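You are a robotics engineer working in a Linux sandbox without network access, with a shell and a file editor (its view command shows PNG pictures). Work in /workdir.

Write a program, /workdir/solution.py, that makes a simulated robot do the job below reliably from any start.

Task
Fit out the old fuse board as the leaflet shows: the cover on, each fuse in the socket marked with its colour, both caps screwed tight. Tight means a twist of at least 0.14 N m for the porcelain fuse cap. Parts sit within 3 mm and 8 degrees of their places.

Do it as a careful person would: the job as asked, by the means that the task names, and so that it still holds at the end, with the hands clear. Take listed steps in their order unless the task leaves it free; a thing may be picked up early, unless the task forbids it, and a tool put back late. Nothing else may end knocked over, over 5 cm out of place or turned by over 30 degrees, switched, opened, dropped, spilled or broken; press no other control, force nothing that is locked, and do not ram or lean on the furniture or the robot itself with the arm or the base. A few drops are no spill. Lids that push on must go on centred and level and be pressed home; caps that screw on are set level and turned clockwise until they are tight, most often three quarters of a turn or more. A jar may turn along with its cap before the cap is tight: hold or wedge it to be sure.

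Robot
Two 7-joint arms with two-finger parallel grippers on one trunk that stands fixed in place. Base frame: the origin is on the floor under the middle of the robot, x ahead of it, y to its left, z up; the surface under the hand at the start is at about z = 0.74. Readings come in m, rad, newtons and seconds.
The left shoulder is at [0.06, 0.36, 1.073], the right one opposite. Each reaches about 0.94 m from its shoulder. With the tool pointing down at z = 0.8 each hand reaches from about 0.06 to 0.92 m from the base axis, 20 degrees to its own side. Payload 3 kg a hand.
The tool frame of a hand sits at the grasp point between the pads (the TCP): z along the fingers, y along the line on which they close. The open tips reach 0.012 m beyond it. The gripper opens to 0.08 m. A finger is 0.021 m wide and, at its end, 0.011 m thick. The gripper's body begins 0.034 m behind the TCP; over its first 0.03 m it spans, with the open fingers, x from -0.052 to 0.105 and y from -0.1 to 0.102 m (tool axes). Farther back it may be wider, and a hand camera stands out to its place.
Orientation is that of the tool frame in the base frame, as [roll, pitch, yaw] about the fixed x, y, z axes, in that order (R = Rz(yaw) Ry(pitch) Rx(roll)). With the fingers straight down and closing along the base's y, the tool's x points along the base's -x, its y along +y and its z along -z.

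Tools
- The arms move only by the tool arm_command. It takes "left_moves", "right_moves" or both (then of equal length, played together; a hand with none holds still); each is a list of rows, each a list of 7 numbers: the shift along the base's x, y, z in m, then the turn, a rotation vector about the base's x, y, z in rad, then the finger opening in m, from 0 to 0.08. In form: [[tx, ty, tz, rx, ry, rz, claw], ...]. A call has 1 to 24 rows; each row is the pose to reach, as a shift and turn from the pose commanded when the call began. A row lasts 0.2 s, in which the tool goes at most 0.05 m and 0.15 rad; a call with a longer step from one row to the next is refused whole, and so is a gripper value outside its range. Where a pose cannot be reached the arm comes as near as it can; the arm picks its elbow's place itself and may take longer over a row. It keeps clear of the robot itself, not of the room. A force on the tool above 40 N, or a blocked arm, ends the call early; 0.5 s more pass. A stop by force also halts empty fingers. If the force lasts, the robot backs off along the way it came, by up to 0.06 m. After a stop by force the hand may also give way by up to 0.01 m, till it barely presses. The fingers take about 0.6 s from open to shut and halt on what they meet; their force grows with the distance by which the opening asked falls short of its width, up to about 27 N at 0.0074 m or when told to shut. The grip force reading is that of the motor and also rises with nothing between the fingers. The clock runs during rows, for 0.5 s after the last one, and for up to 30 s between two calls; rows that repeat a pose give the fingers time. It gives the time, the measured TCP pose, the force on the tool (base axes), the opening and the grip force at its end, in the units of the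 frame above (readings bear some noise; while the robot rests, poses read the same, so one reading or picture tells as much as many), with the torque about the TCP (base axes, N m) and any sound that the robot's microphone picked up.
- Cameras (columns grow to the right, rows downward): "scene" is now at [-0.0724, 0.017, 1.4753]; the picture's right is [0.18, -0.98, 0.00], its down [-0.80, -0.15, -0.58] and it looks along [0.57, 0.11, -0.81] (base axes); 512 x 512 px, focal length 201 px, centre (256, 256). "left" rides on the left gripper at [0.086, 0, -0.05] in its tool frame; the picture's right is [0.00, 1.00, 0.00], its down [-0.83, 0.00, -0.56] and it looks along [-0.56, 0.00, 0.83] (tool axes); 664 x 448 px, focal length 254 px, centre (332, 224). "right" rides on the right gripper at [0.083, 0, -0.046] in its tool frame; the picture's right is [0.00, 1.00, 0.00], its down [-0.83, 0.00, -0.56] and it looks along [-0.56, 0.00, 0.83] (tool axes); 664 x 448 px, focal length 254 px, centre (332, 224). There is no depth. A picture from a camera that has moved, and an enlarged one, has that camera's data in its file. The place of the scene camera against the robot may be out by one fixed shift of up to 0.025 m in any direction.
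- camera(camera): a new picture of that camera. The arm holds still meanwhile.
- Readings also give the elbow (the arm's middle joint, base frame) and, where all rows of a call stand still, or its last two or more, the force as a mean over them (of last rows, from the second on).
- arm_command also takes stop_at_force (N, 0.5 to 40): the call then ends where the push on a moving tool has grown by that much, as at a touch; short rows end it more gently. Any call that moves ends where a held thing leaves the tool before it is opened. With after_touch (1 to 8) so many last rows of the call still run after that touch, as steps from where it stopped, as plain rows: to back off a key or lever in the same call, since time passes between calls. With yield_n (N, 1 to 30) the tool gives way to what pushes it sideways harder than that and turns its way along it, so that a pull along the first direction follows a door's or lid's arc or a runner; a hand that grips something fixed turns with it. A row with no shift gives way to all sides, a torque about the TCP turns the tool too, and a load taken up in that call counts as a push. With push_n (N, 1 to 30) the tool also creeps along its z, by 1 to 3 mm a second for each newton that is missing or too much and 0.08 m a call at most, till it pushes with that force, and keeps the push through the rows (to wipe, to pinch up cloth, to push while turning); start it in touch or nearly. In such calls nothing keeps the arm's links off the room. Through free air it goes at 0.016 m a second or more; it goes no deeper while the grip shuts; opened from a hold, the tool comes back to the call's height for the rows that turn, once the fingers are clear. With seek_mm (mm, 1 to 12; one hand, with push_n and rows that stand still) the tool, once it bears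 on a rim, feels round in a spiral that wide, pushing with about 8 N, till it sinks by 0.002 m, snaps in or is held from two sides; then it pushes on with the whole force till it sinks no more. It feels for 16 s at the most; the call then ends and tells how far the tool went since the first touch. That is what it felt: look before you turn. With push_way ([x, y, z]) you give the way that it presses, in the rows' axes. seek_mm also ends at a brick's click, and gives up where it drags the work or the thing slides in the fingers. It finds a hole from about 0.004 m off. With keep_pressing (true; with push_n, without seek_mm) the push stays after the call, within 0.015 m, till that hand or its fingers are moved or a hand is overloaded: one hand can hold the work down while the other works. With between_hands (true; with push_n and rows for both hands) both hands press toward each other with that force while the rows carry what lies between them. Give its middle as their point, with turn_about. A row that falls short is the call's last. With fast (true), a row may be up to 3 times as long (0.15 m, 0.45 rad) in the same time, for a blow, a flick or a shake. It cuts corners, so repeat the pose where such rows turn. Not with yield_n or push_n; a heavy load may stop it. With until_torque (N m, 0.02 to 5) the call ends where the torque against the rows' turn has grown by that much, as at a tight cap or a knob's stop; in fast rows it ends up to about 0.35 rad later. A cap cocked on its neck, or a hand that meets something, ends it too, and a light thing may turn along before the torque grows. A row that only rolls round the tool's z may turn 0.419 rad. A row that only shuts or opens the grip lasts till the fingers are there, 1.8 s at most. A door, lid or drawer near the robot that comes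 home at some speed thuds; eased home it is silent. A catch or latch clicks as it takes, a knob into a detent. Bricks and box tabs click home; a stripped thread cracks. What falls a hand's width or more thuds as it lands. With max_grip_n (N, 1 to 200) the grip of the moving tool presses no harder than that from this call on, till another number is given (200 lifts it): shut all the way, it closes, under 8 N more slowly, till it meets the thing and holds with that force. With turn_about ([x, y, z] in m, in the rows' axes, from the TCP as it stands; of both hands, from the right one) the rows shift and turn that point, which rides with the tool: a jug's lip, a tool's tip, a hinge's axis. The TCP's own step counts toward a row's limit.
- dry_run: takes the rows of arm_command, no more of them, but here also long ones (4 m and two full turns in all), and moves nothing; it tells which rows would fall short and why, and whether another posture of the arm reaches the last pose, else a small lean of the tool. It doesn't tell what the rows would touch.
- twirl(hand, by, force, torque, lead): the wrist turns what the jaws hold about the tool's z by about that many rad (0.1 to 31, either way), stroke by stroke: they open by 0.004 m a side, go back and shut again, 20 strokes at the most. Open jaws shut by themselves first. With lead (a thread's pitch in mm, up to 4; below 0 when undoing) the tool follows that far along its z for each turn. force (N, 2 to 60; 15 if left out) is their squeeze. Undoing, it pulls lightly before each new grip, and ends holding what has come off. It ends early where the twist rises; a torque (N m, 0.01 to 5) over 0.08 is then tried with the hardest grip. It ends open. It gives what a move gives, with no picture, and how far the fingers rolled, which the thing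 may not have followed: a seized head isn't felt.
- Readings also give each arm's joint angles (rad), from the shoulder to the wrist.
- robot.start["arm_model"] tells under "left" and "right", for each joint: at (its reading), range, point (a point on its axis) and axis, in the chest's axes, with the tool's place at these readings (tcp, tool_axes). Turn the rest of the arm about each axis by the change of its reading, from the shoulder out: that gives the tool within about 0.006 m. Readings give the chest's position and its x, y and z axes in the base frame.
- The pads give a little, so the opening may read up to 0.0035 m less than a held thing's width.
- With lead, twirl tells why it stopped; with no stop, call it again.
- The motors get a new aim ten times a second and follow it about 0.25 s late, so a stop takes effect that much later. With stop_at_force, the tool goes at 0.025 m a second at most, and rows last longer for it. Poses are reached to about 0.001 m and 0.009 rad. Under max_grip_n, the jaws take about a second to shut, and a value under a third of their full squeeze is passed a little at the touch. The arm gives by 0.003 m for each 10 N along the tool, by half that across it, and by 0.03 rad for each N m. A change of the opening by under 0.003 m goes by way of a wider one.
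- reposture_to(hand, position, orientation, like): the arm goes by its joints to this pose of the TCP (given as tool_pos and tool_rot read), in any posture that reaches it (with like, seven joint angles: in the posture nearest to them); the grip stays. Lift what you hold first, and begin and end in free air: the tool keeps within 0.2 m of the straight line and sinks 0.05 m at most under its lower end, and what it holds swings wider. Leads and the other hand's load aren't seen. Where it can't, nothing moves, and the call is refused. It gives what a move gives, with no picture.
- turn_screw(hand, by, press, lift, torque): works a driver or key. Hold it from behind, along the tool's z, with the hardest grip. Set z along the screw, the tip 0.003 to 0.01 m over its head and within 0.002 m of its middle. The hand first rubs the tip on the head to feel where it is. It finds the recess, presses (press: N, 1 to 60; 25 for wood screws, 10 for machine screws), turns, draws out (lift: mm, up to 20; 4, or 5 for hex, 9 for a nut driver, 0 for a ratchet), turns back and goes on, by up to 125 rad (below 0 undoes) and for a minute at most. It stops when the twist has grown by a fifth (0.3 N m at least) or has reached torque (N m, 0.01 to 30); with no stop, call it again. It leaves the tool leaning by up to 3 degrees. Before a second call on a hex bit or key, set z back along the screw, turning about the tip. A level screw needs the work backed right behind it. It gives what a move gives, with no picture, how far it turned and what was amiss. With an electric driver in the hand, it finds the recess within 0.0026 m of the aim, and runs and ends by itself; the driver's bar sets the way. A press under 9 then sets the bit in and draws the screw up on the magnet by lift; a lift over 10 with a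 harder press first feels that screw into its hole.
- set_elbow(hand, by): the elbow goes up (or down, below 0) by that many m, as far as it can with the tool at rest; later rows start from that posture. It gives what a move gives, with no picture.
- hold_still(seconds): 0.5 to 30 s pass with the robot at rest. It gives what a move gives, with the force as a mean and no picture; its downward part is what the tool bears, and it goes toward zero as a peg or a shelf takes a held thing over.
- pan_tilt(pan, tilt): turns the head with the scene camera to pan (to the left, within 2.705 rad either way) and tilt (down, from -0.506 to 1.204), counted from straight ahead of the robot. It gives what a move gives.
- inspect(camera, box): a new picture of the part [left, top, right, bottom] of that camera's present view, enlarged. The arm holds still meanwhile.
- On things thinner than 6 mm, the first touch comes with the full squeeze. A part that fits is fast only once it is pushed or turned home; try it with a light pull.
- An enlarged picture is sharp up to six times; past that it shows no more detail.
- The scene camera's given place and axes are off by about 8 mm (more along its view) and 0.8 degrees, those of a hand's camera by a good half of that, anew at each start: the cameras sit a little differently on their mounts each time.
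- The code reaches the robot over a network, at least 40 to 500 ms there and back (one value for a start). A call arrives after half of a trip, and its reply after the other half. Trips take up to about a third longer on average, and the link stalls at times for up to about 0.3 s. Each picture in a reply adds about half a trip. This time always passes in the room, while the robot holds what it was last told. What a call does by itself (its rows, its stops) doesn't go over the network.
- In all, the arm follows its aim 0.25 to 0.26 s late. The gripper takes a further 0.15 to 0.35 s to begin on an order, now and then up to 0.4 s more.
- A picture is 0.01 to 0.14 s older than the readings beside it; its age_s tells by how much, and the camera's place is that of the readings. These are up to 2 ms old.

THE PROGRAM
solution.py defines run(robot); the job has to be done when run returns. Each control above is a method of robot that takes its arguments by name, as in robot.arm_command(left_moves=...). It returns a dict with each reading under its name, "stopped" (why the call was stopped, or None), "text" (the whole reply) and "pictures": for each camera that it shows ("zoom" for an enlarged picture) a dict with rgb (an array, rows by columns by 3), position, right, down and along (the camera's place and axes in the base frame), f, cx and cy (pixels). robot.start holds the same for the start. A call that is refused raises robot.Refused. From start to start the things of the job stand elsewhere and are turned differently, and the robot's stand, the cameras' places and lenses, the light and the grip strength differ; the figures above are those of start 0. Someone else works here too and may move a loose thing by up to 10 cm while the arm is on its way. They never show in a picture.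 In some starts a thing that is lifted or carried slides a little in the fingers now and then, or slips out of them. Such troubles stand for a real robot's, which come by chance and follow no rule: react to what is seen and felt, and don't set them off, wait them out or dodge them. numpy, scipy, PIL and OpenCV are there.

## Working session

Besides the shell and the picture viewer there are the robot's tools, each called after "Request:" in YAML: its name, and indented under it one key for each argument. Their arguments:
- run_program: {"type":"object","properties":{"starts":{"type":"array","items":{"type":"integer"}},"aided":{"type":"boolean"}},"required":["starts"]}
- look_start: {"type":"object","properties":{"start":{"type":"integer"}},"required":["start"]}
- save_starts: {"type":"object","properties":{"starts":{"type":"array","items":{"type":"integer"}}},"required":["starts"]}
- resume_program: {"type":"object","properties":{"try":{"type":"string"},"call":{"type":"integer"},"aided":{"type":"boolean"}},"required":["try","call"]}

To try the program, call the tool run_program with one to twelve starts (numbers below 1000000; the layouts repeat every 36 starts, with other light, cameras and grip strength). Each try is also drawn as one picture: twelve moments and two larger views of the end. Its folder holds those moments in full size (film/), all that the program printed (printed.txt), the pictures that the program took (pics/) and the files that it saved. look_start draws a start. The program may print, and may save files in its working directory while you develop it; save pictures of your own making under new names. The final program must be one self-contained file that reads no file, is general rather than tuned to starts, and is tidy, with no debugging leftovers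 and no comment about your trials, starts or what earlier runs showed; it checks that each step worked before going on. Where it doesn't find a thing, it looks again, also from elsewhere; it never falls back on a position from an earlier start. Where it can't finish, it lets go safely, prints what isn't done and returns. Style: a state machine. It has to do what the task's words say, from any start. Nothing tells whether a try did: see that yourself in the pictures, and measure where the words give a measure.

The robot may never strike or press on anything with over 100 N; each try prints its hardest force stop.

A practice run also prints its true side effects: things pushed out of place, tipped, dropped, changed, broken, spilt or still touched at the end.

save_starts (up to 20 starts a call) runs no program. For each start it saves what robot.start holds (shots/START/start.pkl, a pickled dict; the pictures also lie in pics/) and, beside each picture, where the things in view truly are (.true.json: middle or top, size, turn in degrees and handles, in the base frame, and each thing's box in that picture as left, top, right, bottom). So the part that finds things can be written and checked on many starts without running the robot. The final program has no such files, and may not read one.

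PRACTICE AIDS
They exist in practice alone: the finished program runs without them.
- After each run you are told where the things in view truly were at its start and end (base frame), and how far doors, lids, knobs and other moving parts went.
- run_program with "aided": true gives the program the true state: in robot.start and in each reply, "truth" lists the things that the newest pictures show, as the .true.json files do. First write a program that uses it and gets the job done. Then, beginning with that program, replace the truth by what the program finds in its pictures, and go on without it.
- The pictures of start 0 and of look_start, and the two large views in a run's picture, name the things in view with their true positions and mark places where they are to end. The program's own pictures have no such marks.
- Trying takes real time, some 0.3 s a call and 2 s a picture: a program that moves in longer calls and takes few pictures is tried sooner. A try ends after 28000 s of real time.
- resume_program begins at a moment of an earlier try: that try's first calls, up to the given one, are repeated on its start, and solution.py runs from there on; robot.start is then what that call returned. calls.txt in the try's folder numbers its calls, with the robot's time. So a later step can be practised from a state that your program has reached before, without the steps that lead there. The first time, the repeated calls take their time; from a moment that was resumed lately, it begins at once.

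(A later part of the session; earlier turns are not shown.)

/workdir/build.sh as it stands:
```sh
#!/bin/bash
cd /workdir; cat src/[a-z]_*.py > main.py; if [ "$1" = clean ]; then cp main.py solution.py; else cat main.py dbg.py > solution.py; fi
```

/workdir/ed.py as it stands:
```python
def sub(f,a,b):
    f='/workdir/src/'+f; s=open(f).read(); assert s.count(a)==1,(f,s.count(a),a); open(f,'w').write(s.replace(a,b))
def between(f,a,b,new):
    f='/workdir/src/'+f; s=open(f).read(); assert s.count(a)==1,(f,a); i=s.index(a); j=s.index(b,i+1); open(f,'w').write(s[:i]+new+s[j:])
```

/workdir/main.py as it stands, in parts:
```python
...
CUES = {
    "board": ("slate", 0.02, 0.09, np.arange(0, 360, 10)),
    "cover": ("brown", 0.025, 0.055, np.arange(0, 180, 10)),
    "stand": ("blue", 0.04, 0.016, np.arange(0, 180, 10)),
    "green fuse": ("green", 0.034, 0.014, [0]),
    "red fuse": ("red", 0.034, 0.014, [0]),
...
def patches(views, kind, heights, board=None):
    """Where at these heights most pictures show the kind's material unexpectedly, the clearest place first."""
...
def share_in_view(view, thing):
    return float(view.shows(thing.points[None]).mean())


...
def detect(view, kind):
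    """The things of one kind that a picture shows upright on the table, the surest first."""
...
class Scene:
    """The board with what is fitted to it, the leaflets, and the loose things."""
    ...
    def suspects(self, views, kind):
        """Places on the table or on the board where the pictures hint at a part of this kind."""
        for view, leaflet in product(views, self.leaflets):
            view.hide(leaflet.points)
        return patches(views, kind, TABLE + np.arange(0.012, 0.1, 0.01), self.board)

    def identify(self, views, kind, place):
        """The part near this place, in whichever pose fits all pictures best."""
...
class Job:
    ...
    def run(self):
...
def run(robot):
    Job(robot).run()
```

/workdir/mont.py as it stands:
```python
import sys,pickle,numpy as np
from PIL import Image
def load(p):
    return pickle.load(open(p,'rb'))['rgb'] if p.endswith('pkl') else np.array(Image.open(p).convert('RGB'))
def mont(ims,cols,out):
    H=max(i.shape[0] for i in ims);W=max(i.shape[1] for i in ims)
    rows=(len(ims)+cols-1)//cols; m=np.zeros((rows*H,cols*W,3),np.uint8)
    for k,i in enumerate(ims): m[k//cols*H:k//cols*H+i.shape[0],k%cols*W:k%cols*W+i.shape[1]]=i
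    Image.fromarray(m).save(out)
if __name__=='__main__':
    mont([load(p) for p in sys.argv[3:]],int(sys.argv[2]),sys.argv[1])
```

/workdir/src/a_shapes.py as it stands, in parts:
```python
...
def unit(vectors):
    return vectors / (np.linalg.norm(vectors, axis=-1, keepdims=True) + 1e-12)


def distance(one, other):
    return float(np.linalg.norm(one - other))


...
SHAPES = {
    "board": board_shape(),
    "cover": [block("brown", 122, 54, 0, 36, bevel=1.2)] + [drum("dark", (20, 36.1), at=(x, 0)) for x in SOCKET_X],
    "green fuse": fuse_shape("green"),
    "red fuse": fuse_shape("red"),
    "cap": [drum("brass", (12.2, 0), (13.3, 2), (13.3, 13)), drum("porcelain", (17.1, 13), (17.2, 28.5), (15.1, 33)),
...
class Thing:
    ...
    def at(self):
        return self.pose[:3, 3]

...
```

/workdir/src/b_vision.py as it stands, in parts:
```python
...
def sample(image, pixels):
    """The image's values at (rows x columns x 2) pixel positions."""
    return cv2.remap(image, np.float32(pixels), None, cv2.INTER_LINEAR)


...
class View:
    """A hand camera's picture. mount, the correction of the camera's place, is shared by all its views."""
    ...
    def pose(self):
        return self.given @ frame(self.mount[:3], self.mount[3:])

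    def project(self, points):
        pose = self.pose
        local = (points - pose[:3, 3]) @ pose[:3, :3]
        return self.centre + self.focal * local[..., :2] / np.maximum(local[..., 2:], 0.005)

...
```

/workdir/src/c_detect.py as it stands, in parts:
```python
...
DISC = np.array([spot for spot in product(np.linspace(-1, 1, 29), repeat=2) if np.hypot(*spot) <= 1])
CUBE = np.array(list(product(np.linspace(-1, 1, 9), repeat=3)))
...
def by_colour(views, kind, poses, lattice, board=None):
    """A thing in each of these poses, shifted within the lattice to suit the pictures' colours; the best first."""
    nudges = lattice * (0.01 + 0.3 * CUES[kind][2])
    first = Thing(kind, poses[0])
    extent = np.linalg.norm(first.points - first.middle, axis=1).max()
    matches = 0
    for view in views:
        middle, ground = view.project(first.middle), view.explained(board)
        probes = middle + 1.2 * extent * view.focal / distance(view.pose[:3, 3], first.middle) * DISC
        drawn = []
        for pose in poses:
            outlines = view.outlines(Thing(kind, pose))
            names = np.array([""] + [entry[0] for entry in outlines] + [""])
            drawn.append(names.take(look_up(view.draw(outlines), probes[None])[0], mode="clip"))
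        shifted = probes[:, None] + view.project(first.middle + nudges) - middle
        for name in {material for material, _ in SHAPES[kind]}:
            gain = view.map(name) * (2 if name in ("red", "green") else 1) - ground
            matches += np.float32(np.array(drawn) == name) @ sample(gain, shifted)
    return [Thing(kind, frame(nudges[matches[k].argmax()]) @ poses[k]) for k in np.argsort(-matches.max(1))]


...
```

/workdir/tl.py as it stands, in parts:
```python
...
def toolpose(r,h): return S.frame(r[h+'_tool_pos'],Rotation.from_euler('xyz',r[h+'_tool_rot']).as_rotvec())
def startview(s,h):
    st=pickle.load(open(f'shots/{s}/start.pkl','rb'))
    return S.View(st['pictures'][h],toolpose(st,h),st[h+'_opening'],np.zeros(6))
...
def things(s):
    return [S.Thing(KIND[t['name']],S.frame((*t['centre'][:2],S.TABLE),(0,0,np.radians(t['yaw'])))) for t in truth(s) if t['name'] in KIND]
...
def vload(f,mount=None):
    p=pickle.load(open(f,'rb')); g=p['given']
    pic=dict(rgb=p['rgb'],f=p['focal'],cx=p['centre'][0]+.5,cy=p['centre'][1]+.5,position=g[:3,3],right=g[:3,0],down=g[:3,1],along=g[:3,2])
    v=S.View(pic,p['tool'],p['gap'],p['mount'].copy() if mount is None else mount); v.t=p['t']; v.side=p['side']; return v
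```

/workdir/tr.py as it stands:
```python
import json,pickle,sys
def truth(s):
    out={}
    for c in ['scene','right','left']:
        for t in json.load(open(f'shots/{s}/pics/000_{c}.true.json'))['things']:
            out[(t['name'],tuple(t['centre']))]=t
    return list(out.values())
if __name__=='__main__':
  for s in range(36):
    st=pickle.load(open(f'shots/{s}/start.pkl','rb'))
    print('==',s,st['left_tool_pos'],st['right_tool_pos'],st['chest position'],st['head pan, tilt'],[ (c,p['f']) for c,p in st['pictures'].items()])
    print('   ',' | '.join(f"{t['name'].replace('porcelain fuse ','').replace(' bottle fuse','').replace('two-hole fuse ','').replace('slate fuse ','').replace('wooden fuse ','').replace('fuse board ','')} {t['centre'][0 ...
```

```bash
cd /workdir; cat t13.py; cat > u1.py <<'E'
# detect regression: old vs new on start views
import sys,importlib.util,subprocess
from tl import *
subprocess.run('cat bak/src_1310_e9/[a-z]_*.py > old_main.py',shell=True)
import old_main as O
def ov(s,h):
    st=pickle.load(open(f'shots/{s}/start.pkl','rb')); return O.View(st['pictures'][h],toolpose(st,h),st[h+'_opening'],np.zeros(6))
res={}
for s in list(range(0,36))+list(range(100,180,2)):
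    T=things(s)
    for name,M,v in (('old',O,ov(s,'right')),('new',S,startview(s,'right'))):
        t0=time.time()
        for kind in S.CUES:
            F=M.detect(v,kind); tr=[t for t in T if t.kind==kind and S.share_in_view(startview(s,'right'),t)>0.9] if 0 else [t for t in T if t.kind==kind]
            r=res.setdefault((kind,name),[0,0,0,0])
            for f in F:
                d=min([S.distance(f.at[:2],t.at[:2]) for t in tr]+[9])
                if d<0.015: r[0]+=f.score>0.6; r[1]+=f.score>0.4
                else: r[2]+=f.score>0.6; r[3]+=f.score>0.4
        res.setdefault(('time',name),[0])[0]+=time.time()-t0
for k in sorted(res): print(k,res[k])
E
OMP_NUM_THREADS=1 OPENBLAS_NUM_THREADS=1 python3 u1.py > u1.out 2>&1 &
cat > u2.py <<'E'
# identify on saved examine views
import sys,glob
from tl import *
def board_of(f):
    p=pickle.load(open(f,'rb')); return S.Thing('board',p['board'][0],shape=p['board'][1])
ims=[]
for f in sorted(glob.glob(sys.argv[1]+'/id*.pkl')):
    d=pickle.load(open(f,'rb')); n=int(f[-7:-4]); run=f[:-10]
    try: tr=pickle.load(open(f'{run}/tr{n:03d}.pkl','rb'))
    except Exception: tr=[]
    V=[vload(f'{run}/v{n+k:03d}.pkl') for k in range(3)]
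    sc=S.Scene(board_of(f'{run}/v{n:03d}.pkl')); sc.leaflets=[S.Thing('leaflet',p) for p in d['leaflets']]
    place=d['place'] if 'place' in d else S.Thing(d['kind'],d['pose']).middle
    near=[t for t in tr if S.distance(np.array(t['centre']),place)<0.08]
    if len(sys.argv)>2 and not near: continue
    t0=time.time(); sus=sc.suspects(V,d['kind']); t1=time.time()
    if len(sus) and S.distance(sus[0],place)<0.08: place=sus[0]
    th=sc.identify(V,d['kind'],place); t2=time.time()
    s=f"{f[5:]} {d['kind'][:5]} old {d['score']:.2f} nsus {len(sus)} new {th.score:.2f} sup {th.support:.0f} tilt {np.degrees(np.arccos(np.clip(th.pose[2,2],-1,1))):.0f} ({t1-t0:.1f}+{t2-t1:.1f}s)"
    if tr:
        t=min(tr,key=lambda t:S.distance(np.array(t['centre']),th.middle)); s+=f" truth tilt {t['tilt']} err {(th.middle-t['centre'])*1000} sus err {(place-t['centre'])*1000} z {t['centre'][2]}"
    print(s,flush=True)
E
OMP_NUM_THREADS=1 OPENBLAS_NUM_THREADS=1 timeout 550 python3 u2.py 'runs/03[45]*' near; cat u1.out
```

```text
# seen_in_place statistics: present vs absent
import sys,re,glob
from tl import *
def pairs(run):
    L=open(run+'/log.txt').read().split('\n')
    for i,l in enumerate(L):
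        m=re.match(r"[\d.]+ CHECK \[\('(.*)', (.*)\)\]",l)
        if m:
            vs=[x.split()[0] for x in L[i+1:i+9] if x.strip().startswith('v0')][:2]
            if len(vs)==2: yield m[1],eval(m[2]),vs
for run in sorted(glob.glob(sys.argv[1])):
    lab=eval(re.search(r"leaflets:.*(\('\w+', '\w+'\))",open(run+'/log.txt').read())[1]); seen=set()
    out=[]
    for kind,label,vs in pairs(run):
        if (kind,label) in seen or kind=='cap' : continue
        seen.add((kind,label))
        views=[vload(f'{run}/{v}.pkl') for v in vs]; p=pickle.load(open(f'{run}/{vs[0]}.pkl','rb'))
        sc=S.Scene(S.Thing('board',p['board'][0],shape=p['board'][1])); sc.labels=lab; sc.follow_board(*views)
        j=S.Job.__new__(S.Job); j.scene=sc
        def score(k,l):
            j.steps=[(k,l)]; r=[]
            for tilt in (0.03,0.12):
                S.IN_PLACE[3:5]=tilt; S.FAINT=0; b=j.seen_in_place(views); r.append('%.2f'%(b.score if b else 0)+('' if not b or k!=kind else '@%.1f'%((b.at[2]-j.seat_pose[2,3])*1000)))
            return '/'.join(r)
        if kind=='cover':
            sc.fitted[None]='cover'; sc.reshape_board(); out.append('empty '+score('green fuse','green')+' '+score('red fuse','red'))
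        else:
            out.append(kind[:3]+' '+score(kind,label)); sc.fitted[label]=kind; sc.reshape_board(); out.append('nocap '+score('cap',label))
    print(run[5:],' | '.join(out))
035_start12/id015.pkl cover old 0.59 nsus 1 new 0.59 sup 93 tilt 90 (2.1+6.7s) truth tilt 90 err [-0.23 -0.17 -0.52] sus err [1. 0. 5.] z 0.767
035_start12/id022.pkl cover old 0.61 nsus 1 new 0.65 sup 97 tilt 90 (1.8+7.3s) truth tilt 90 err [ 0.46 -0.18 -0.63] sus err [-2. -5. -9.] z 0.801
035_start12/id038.pkl green old 0.90 nsus 1 new 0.91 sup 244 tilt 0 (1.6+3.7s) truth tilt 0 err [-0.38  0.07  2.58] sus err [ 1.  2. -3.] z 0.765
035_start12/id049.pkl red f old 0.86 nsus 1 new 0.87 sup 219 tilt 0 (1.2+3.3s) truth tilt 0 err [0.19 0.14 2.7 ] sus err [ 1.  0. -3.] z 0.765
035_start12/id054.pkl red f old 0.87 nsus 1 new 0.87 sup 222 tilt 0 (1.3+2.9s) truth tilt 0 err [-0.04  0.15  2.37] sus err [ 1.  0. -3.] z 0.765
035_start12/id059.pkl red f old 0.87 nsus 1 new 0.88 sup 217 tilt 0 (1.1+2.7s) truth tilt 0 err [0.14 0.25 2.6 ] sus err [ 1.  3. -3.] z 0.765
035_start12/id064.pkl red f old 0.88 nsus 1 new 0.89 sup 229 tilt 0 (1.1+2.6s) truth tilt 0 err [0.1  0.16 2.56] sus err [ 1.  0. -3.] z 0.765
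035_start12/id069.pkl red f old 0.72 nsus 1 new 0.72 sup 130 tilt 0 (1.3+3.0s) truth tilt 0 err [0.3  0.2  2.06] sus err [ 1.  0. -3.] z 0.765
035_start12/id074.pkl red f old 0.87 nsus 1 new 0.86 sup 210 tilt 0 (1.4+3.0s) truth tilt 0 err [0.02 0.03 2.7 ] sus err [ 1.  0. -3.] z 0.765
035_start12/id079.pkl red f old 0.87 nsus 1 new 0.87 sup 216 tilt 0 (1.5+2.5s) truth tilt 0 err [0.21 0.32 2.32] sus err [ 1.  3. -3.] z 0.765
035_start12/id084.pkl red f old 0.87 nsus 1 new 0.86 sup 216 tilt 0 (1.0+2.2s) truth tilt 0 err [0.   0.3  2.45] sus err [ 1.  0. -3.] z 0.765
035_start12/id089.pkl red f old 0.86 nsus 1 new 0.87 sup 215 tilt 0 (0.9+2.4s) truth tilt 0 err [-0.2   0.14  2.51] sus err [ 1.  0. -3.] z 0.765
035_start12/id094.pkl red f old 0.84 nsus 1 new 0.86 sup 216 tilt 0 (1.0+2.3s) truth tilt 0 err [0.03 0.1  2.46] sus err [ 1.  0. -3.] z 0.765
035_start12/id099.pkl red f old 0.88 nsus 1 new 0.88 sup 218 tilt 0 (1.0+2.2s) truth tilt 0 err [0.14 0.24 2.6 ] sus err [ 1.  3. -3.] z 0.765
035_start12/id104.pkl red f old 0.86 nsus 1 new 0.87 sup 215 tilt 0 (0.9+2.2s) truth tilt 0 err [-0.05  0.07  2.73] sus err [ 1.  3. -3.] z 0.765
035_start3/id015.pkl cover old 0.80 nsus 1 new 0.89 sup 208 tilt 178 (0.9+3.6s) truth tilt 180 err [-1.08  0.3  -0.4 ] sus err [ 5.  3. -6.] z 0.758
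035_start3/id022.pkl cover old 0.56 nsus 1 new 0.59 sup 87 tilt 90 (0.9+5.0s) truth tilt 90 err [-0.68  0.04  0.11] sus err [  5.  -4. -39.] z 0.801
035_start3/id038.pkl green old 0.10 nsus 2 new 0.93 sup 212 tilt 56 (1.5+3.4s) truth tilt 56 err [-0.26 -2.53  1.19] sus err [-1. -2.  1.] z 0.811
035_start3/id075.pkl green old 0.31 nsus 3 new 0.90 sup 199 tilt 55 (1.4+3.7s) truth tilt 56 err [-0.55 -2.46  1.31] sus err [-1. -2.  1.] z 0.811
035_start3/id087.pkl green old 0.29 nsus 2 new 0.88 sup 195 tilt 56 (1.9+4.0s) truth tilt 56 err [-0.39 -2.41  1.26] sus err [-1. -2.  1.] z 0.811
035_start3/id121.pkl green old 0.10 nsus 4 new 0.91 sup 193 tilt 56 (1.4+4.3s) truth tilt 56 err [-0.25 -2.54  1.26] sus err [-1. -2.  1.] z 0.811
035_start3/id170.pkl green old 0.26 nsus 2 new 0.91 sup 199 tilt 55 (1.7+4.7s) truth tilt 56 err [-0.54 -2.47  1.31] sus err [-1. -2.  1.] z 0.811
035_start3/id216.pkl green old 0.36 nsus 3 new 0.92 sup 221 tilt 55 (1.7+4.4s) truth tilt 56 err [-0.68 -2.33  1.7 ] sus err [-1. -2.  1.] z 0.811
035_start3/id250.pkl green old 0.35 nsus 5 new 0.00 sup 0 tilt 37 (1.1+2.8s) truth tilt 56 err [ 46.37   7.8  -43.09] sus err [ 60.9   18.66 -27.95] z 0.811
035_start3/id293.pkl green old 0.26 nsus 2 new 0.91 sup 197 tilt 55 (1.1+3.0s) truth tilt 56 err [-0.47 -2.38  1.32] sus err [-1. -2.  1.] z 0.811
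035_start3/id330.pkl green old 0.13 nsus 3 new 0.94 sup 210 tilt 56 (1.2+3.5s) truth tilt 56 err [-0.13 -2.15  1.22] sus err [-1. -2.  1.] z 0.811
035_start3/id379.pkl green old 0.29 nsus 3 new 0.93 sup 214 tilt 56 (1.6+4.1s) truth tilt 56 err [-0.21 -2.24  1.2 ] sus err [-1. -2.  1.] z 0.811
035_start3/id382.pkl green old 0.11 nsus 3 new 0.93 sup 211 tilt 56 (1.9+5.3s) truth tilt 56 err [-0.32 -2.46  1.29] sus err [-1. -2.  1.] z 0.811
035_start3/id385.pkl green old 0.37 nsus 5 new 0.89 sup 195 tilt 56 (2.0+5.1s) truth tilt 56 err [-0.32 -2.46  1.11] sus err [-1. -2.  1.] z 0.811
035_start3/id422.pkl green old 0.25 nsus 2 new 0.90 sup 195 tilt 55 (2.0+3.5s) truth tilt 56 err [-0.3  -2.62  1.41] sus err [-1. -2.  1.] z 0.811
035_start3/id474.pkl green old 0.27 nsus 2 new 0.90 sup 214 tilt 56 (1.5+4.3s) truth tilt 56 err [-0.35 -2.55  1.35] sus err [-1. -2.  1.] z 0.811
```

```bash
cd /workdir; pgrep -af u1.py; cat u1.out; grep -c . src/*.py; grep -n "hidden_below\|suspects\|identify\|LEVELS" src/*.py
```

```text
('board', 'new') [73, 73, 0, 0]
('board', 'old') [71, 71, 0, 0]
('cap', 'new') [118, 118, 1, 17]
('cap', 'old') [126, 127, 2, 27]
('cover', 'new') [67, 68, 0, 6]
('cover', 'old') [64, 67, 0, 2]
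('green fuse', 'new') [43, 43, 5, 30]
('green fuse', 'old') [43, 43, 2, 26]
('red fuse', 'new') [42, 42, 4, 34]
('red fuse', 'old') [41, 41, 2, 23]
('stand', 'new') [36, 36, 0, 0]
('stand', 'old') [17, 20, 0, 10]
('time', 'new') [97.6311309337616]
('time', 'old') [92.93923759460449]
src/a_shapes.py:129
src/b_vision.py:192
src/c_detect.py:103
src/d_scene.py:90
src/e_arm.py:175
src/f_plan.py:94
src/g_job.py:448
src/d_scene.py:58:    def suspects(self, views, kind):
src/d_scene.py:64:    def identify(self, views, kind, place):
src/g_job.py:91:            for suspect in sorted(scene.suspects(view, self.kind),
src/g_job.py:409:        part = self.scene.identify(views, suspect)
src/g_job.py:444:                           hidden_below=-1 if shape else RIM_TOP * MM - self.part.seat - proud + 0.001),
```

```bash
cd /workdir; cat > u3.py <<'E'
import sys
from tl import *
import old_main as O
def ov(s,h):
    st=pickle.load(open(f'shots/{s}/start.pkl','rb')); return O.View(st['pictures'][h],toolpose(st,h),st[h+'_opening'],np.zeros(6))
ims=[]
for s in list(range(0,36))+list(range(100,180,2)):
    T=things(s); vo,vn=ov(s,'right'),startview(s,'right')
    for kind in sys.argv[1:]:
        Fo,Fn=O.detect(vo,kind),S.detect(vn,kind); tr=[t for t in T if t.kind==kind]
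        def crop(p,txt):
            x,y=np.int32(vn.project(p)); h=35
            im=np.pad(np.uint8(vn.rgb),((500,500),(500,500),(0,0)))[y+500-h:y+500+h,x+500-h:x+500+h]; im=cv2.resize(im,(200,200),interpolation=cv2.INTER_CUBIC); cv2.putText(im,txt,(2,14),0,0.5,(255,255,0),1); ims.append(im)
        for t in tr:
            a,b=[max([f.score for f in F if S.distance(f.at[:2],t.at[:2])<0.015]+[0]) for F in (Fo,Fn)]
            if (a>0.6)!=(b>0.6):
                P=S.patches([vn],kind,[S.TABLE+S.CUES[kind][1]]); r=[i for i,p in enumerate(P) if S.distance(p[:2],t.at[:2])<0.02]
                print(s,kind,'old %.2f new %.2f'%(a,b),'patch rank',r); crop(t.middle,f'{s} {a:.2f} {b:.2f}')
        for f in Fn:
            if f.score>0.6 and min([S.distance(f.at[:2],t.at[:2]) for t in tr]+[9])>0.015: print(s,'false',kind,f.at,f.score); crop(f.middle,f'{s} false {f.score:.2f}')
mont(ims,6,'o.png')
E
OMP_NUM_THREADS=1 OPENBLAS_NUM_THREADS=1 python3 u3.py cap "green fuse" "red fuse"
```

```text
0 false red fuse [0.59 0.11 0.74] 0.7523594243467624
2 false green fuse [ 1.13 -0.39  0.74] 0.7333333333333333
7 cap old 0.75 new 0.00 patch rank []
19 cap old 0.81 new 0.00 patch rank [0]
20 cap old 0.85 new 0.00 patch rank [1]
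28 cap old 0.84 new 0.32 patch rank [0]
28 false green fuse [ 0.72 -0.17  0.74] 0.6286432257625753
28 false green fuse [ 0.72 -0.17  0.74] 0.6256036928194637
33 cap old 0.83 new 0.00 patch rank [2]
106 false green fuse [ 0.66 -0.15  0.74] 0.6774193548387096
112 cap old 0.73 new 0.00 patch rank [1]
112 false red fuse [ 0.71 -0.09  0.74] 0.6363636363636364
132 cap old 0.00 new 0.88 patch rank [3]
136 cap old 0.71 new 0.00 patch rank [0]
138 false cap [0.68 0.04 0.74] 1.0
144 false red fuse [0.58 0.12 0.74] 0.844209919895034
148 false red fuse [ 0.71 -0.09  0.74] 0.6417123876185912
152 cap old 0.93 new 0.00 patch rank [2]
168 red fuse old 0.00 new 0.93 patch rank [0]
172 cap old 0.74 new 0.00 patch rank [1]
174 false green fuse [ 0.57 -0.09  0.74] 0.6070299272663271
```

View /workdir/o.png

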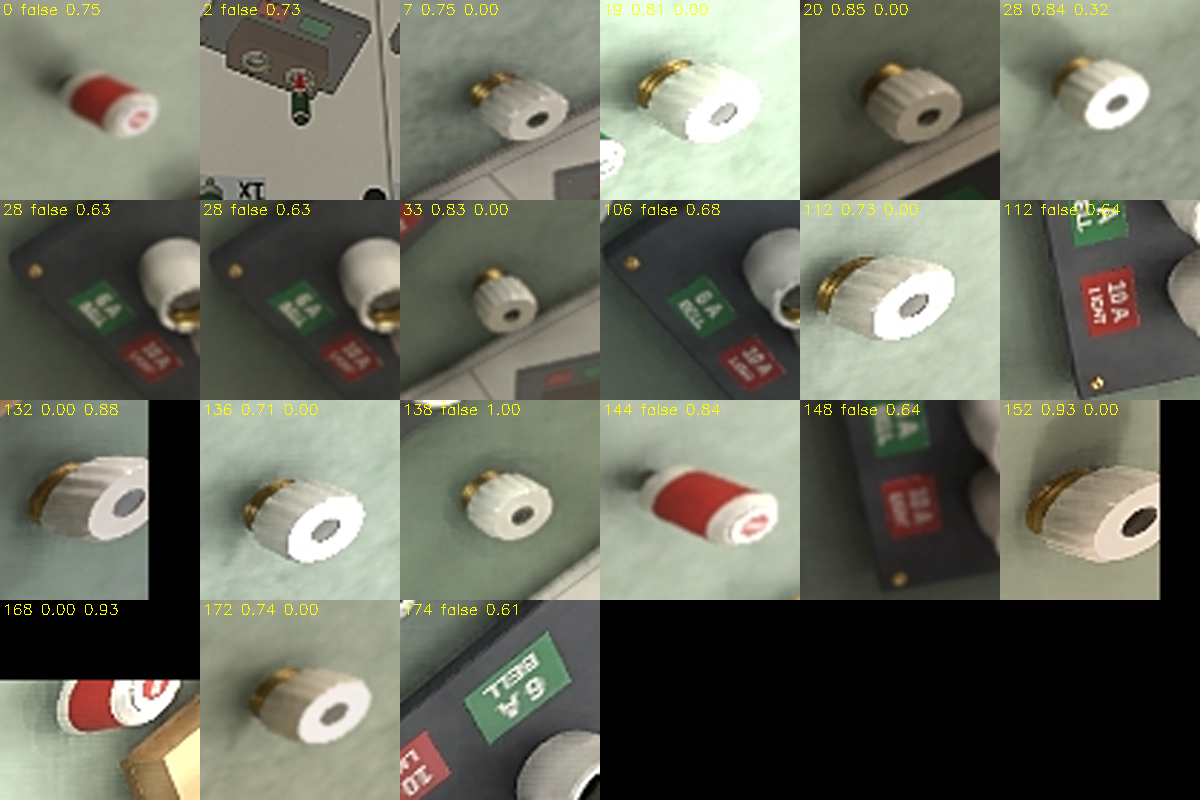

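```bash
cd /workdir; cat > u4.py <<'E'
from tl import *
import old_main as O
def ov(s,h):
    st=pickle.load(open(f'shots/{s}/start.pkl','rb')); return O.View(st['pictures'][h],toolpose(st,h),st[h+'_opening'],np.zeros(6))
np.set_printoptions(precision=3)
for s,kind in ((172,'cap'),(136,'cap'),(33,'cap'),(138,'cap'),(144,'red fuse')):
    T=[t for t in things(s) if t.kind==kind]; v=startview(s,'right')
    print(s,'truth',[t.at[:2] for t in T]); print('  old',[(f.at[:2],round(f.score,2)) for f in O.detect(ov(s,'right'),kind)]); print('  new',[(f.at[:2],round(f.score,2)) for f in S.detect(v,kind)])
E
python3 u4.py
```

```text
172 truth [array([0.593, 0.083]), array([ 0.778, -0.293])]
  old [(array([ 0.779, -0.296]), 0.94), (array([0.594, 0.084]), 0.74), (array([ 0.581, -0.137]), 0.27), (array([0.731, 0.09 ]), 0.0), (array([ 1.068, -0.101]), 0.0), (array([0.805, 0.228]), 0.0)]
  new [(array([ 0.779, -0.296]), 0.94), (array([0.6  , 0.109]), 0.3), (array([ 0.587, -0.142]), 0.27), (array([0.745, 0.087]), 0.0), (array([ 1.075, -0.091]), 0.0), (array([0.807, 0.225]), 0.0)]
136 truth [array([0.593, 0.083]), array([ 0.778, -0.293])]
  old [(array([ 0.786, -0.291]), 1.0), (array([0.601, 0.085]), 0.71), (array([ 0.589, -0.135]), 0.22), (array([0.736, 0.092]), 0.0), (array([ 0.837, -0.097]), 0.0), (array([ 0.769, -0.028]), 0.0)]
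  new [(array([ 0.786, -0.291]), 1.0), (array([0.608, 0.105]), 0.28), (array([ 0.598, -0.144]), 0.27), (array([ 0.815, -0.086]), 0.0), (array([ 0.762, -0.043]), 0.0), (array([ 1.057, -0.082]), 0.0)]
33 truth [array([0.622, 0.125]), array([0.791, 0.018])]
  old [(array([0.788, 0.016]), 0.83), (array([0.621, 0.122]), 0.81), (array([0.659, 0.078]), 0.41), (array([0.794, 0.083]), 0.0), (array([ 0.832, -0.108]), 0.0), (array([ 1.054, -0.19 ]), 0.0)]
  new [(array([0.621, 0.123]), 0.74), (array([ 0.817, -0.134]), 0.41), (array([0.66, 0.08]), 0.39), (array([0.799, 0.027]), 0.0), (array([ 1.057, -0.186]), 0.0), (array([0.811, 0.09 ]), 0.0)]
138 truth [array([0.689, 0.057]), array([ 0.751, -0.268])]
  old [(array([0.68 , 0.043]), 1.0), (array([ 0.742, -0.269]), 1.0), (array([ 0.939, -0.472]), 0.44), (array([ 0.511, -0.154]), 0.25), (array([ 1.143, -0.753]), 0.0), (array([ 0.931, -0.562]), 0.0)]
  new [(array([0.68 , 0.043]), 1.0), (array([ 0.742, -0.269]), 1.0), (array([ 0.511, -0.154]), 0.25), (array([ 0.942, -0.476]), 0.0), (array([ 1.162, -0.761]), 0.0), (array([ 0.949, -0.562]), 0.0)]
144 truth [array([0.588, 0.13 ])]
  old [(array([0.58 , 0.117]), 0.84), (array([ 0.64 , -0.045]), 0.5)]
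  new [(array([0.58 , 0.117]), 0.84), (array([ 0.639, -0.044]), 0.41)]
```

```bash
cd /workdir; cat > e11.py <<'E'
from ed import *
sub('c_detect.py','''    extent = np.linalg.norm(first.points - first.middle, axis=1).max()
''','''    globe = first.middle + np.linalg.norm(first.points - first.middle, axis=1).max() * unit(CUBE)
''')
sub('c_detect.py','''middle + 1.2 * extent * view.focal / distance(view.pose[:3, 3], first.middle) * DISC''','''middle + np.linalg.norm(view.project(globe) - middle, axis=1).max() * DISC''')
E
python3 e11.py; ./build.sh; export OMP_NUM_THREADS=1 OPENBLAS_NUM_THREADS=1; python3 u3.py cap | grep -v false & python3 u3.py "green fuse" "red fuse" cover stand board| grep -v false; wait
```

```text
7 cap old 0.75 new 0.00 patch rank []
20 cap old 0.85 new 0.00 patch rank [1]
27 cap old 0.84 new 0.00 patch rank [2]
33 cap old 0.83 new 0.00 patch rank [2]
132 cap old 0.00 new 0.88 patch rank [3]
0 stand old 0.00 new 0.93 patch rank []
1 stand old 0.00 new 0.97 patch rank [0]
7 stand old 0.57 new 0.96 patch rank [0]
10 stand old 0.00 new 0.98 patch rank [0]
16 stand old 0.00 new 1.00 patch rank [0]
19 stand old 0.00 new 0.81 patch rank [0]
21 stand old 0.00 new 0.94 patch rank [0]
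29 stand old 0.49 new 0.98 patch rank [0]
31 cover old 0.51 new 0.89 patch rank []
112 stand old 0.00 new 0.94 patch rank [0]
114 stand old 0.46 new 0.94 patch rank [0]
128 board old 0.15 new 0.86 patch rank []
130 stand old 0.00 new 0.99 patch rank [0]
132 stand old 0.00 new 0.97 patch rank [0]
142 stand old 0.00 new 0.99 patch rank [0]
146 stand old 0.00 new 0.99 patch rank [0]
154 stand old 0.00 new 0.97 patch rank [0]
156 cover old 0.00 new 0.96 patch rank [0]
158 cover old 0.00 new 0.98 patch rank [0]
158 board old 0.00 new 1.00 patch rank []
160 stand old 0.00 new 0.94 patch rank []
176 stand old 0.00 new 0.99 patch rank [0]
178 stand old 0.00 new 0.97 patch rank [0]
```

```bash
cd /workdir; cat > e11.py <<'E'
from ed import *
sub('c_detect.py','''        for name in {material for material, _ in SHAPES[kind]}:
            gain''','''        matches = matches + 0.4 * sample(ground, shifted).sum(0)  # a part stands free
        for name in {material for material, _ in SHAPES[kind]}:
            gain''')
sub('c_detect.py','''            matches += np.float32''','''            matches = matches + np.float32''')
E
python3 e11.py; ./build.sh; export OMP_NUM_THREADS=1 OPENBLAS_NUM_THREADS=1; python3 u3.py cap | grep -v false & python3 u3.py "green fuse" "red fuse" cover stand board| grep -v false | awk '{print $2,$3,($(NF-3)>0.6 || $(NF-3)=="new")}' | sort | uniq -c; wait
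```

```text
7 cap old 0.75 new 0.00 patch rank []
27 cap old 0.84 new 0.00 patch rank [2]
132 cap old 0.00 new 0.88 patch rank [3]
      1 board old 1
      3 cover old 1
      1 red fuse 1
     18 stand old 1
```

```bash
cd /workdir; cat tr.py; python3 - <<'E'
from tr import truth
import collections
c=collections.Counter()
for s in range(36):
    for t in truth(s): c[t['name']]+=1
print(c)
for s in range(36):
    print(s,[(t['name'],t['centre']) for t in truth(s) if t['name'] not in ('slate fuse board','two-hole fuse cover','red bottle fuse','green bottle fuse','porcelain fuse cap','wooden fuse stand','blue bottle fuse')][:4]) if s%6==0 else 0
E
```

```text
import json,pickle,sys
def truth(s):
    out={}
    for c in ['scene','right','left']:
        for t in json.load(open(f'shots/{s}/pics/000_{c}.true.json'))['things']:
            out[(t['name'],tuple(t['centre']))]=t
    return list(out.values())
if __name__=='__main__':
  for s in range(36):
    st=pickle.load(open(f'shots/{s}/start.pkl','rb'))
    print('==',s,st['left_tool_pos'],st['right_tool_pos'],st['chest position'],st['head pan, tilt'],[ (c,p['f']) for c,p in st['pictures'].items()])
    print('   ',' | '.join(f"{t['name'].replace('porcelain fuse ','').replace(' bottle fuse','').replace('two-hole fuse ','').replace('slate fuse ','').replace('wooden fuse ','').replace('fuse board ','')} {t['centre'][0]:.3f},{t['centre'][1]:.3f},{t['centre'][2]:.3f} y{t['yaw']:.0f}"+(f" T{t['tilt']}" if t['tilt'] else '') for t in sorted(truth(s),key=lambda t:t['name'])))
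Counter({'porcelain fuse cap': 72, 'slate fuse board': 36, 'two-hole fuse cover': 36, 'red bottle fuse': 36, 'green bottle fuse': 36, 'blue bottle fuse': 36, 'wooden fuse stand': 36, 'fuse board leaflet': 29, 'porcelain switch insert': 2, 'knurled brass ring': 1})
0 []
6 [('fuse board leaflet', [0.92, 0.143, 0.873])]
12 [('fuse board leaflet', [0.826, -0.065, 0.873])]
18 [('fuse board leaflet', [0.818, 0.239, 0.873])]
24 [('fuse board leaflet', [0.896, 0.16, 0.873])]
30 [('fuse board leaflet', [0.839, 0.183, 0.873])]
```

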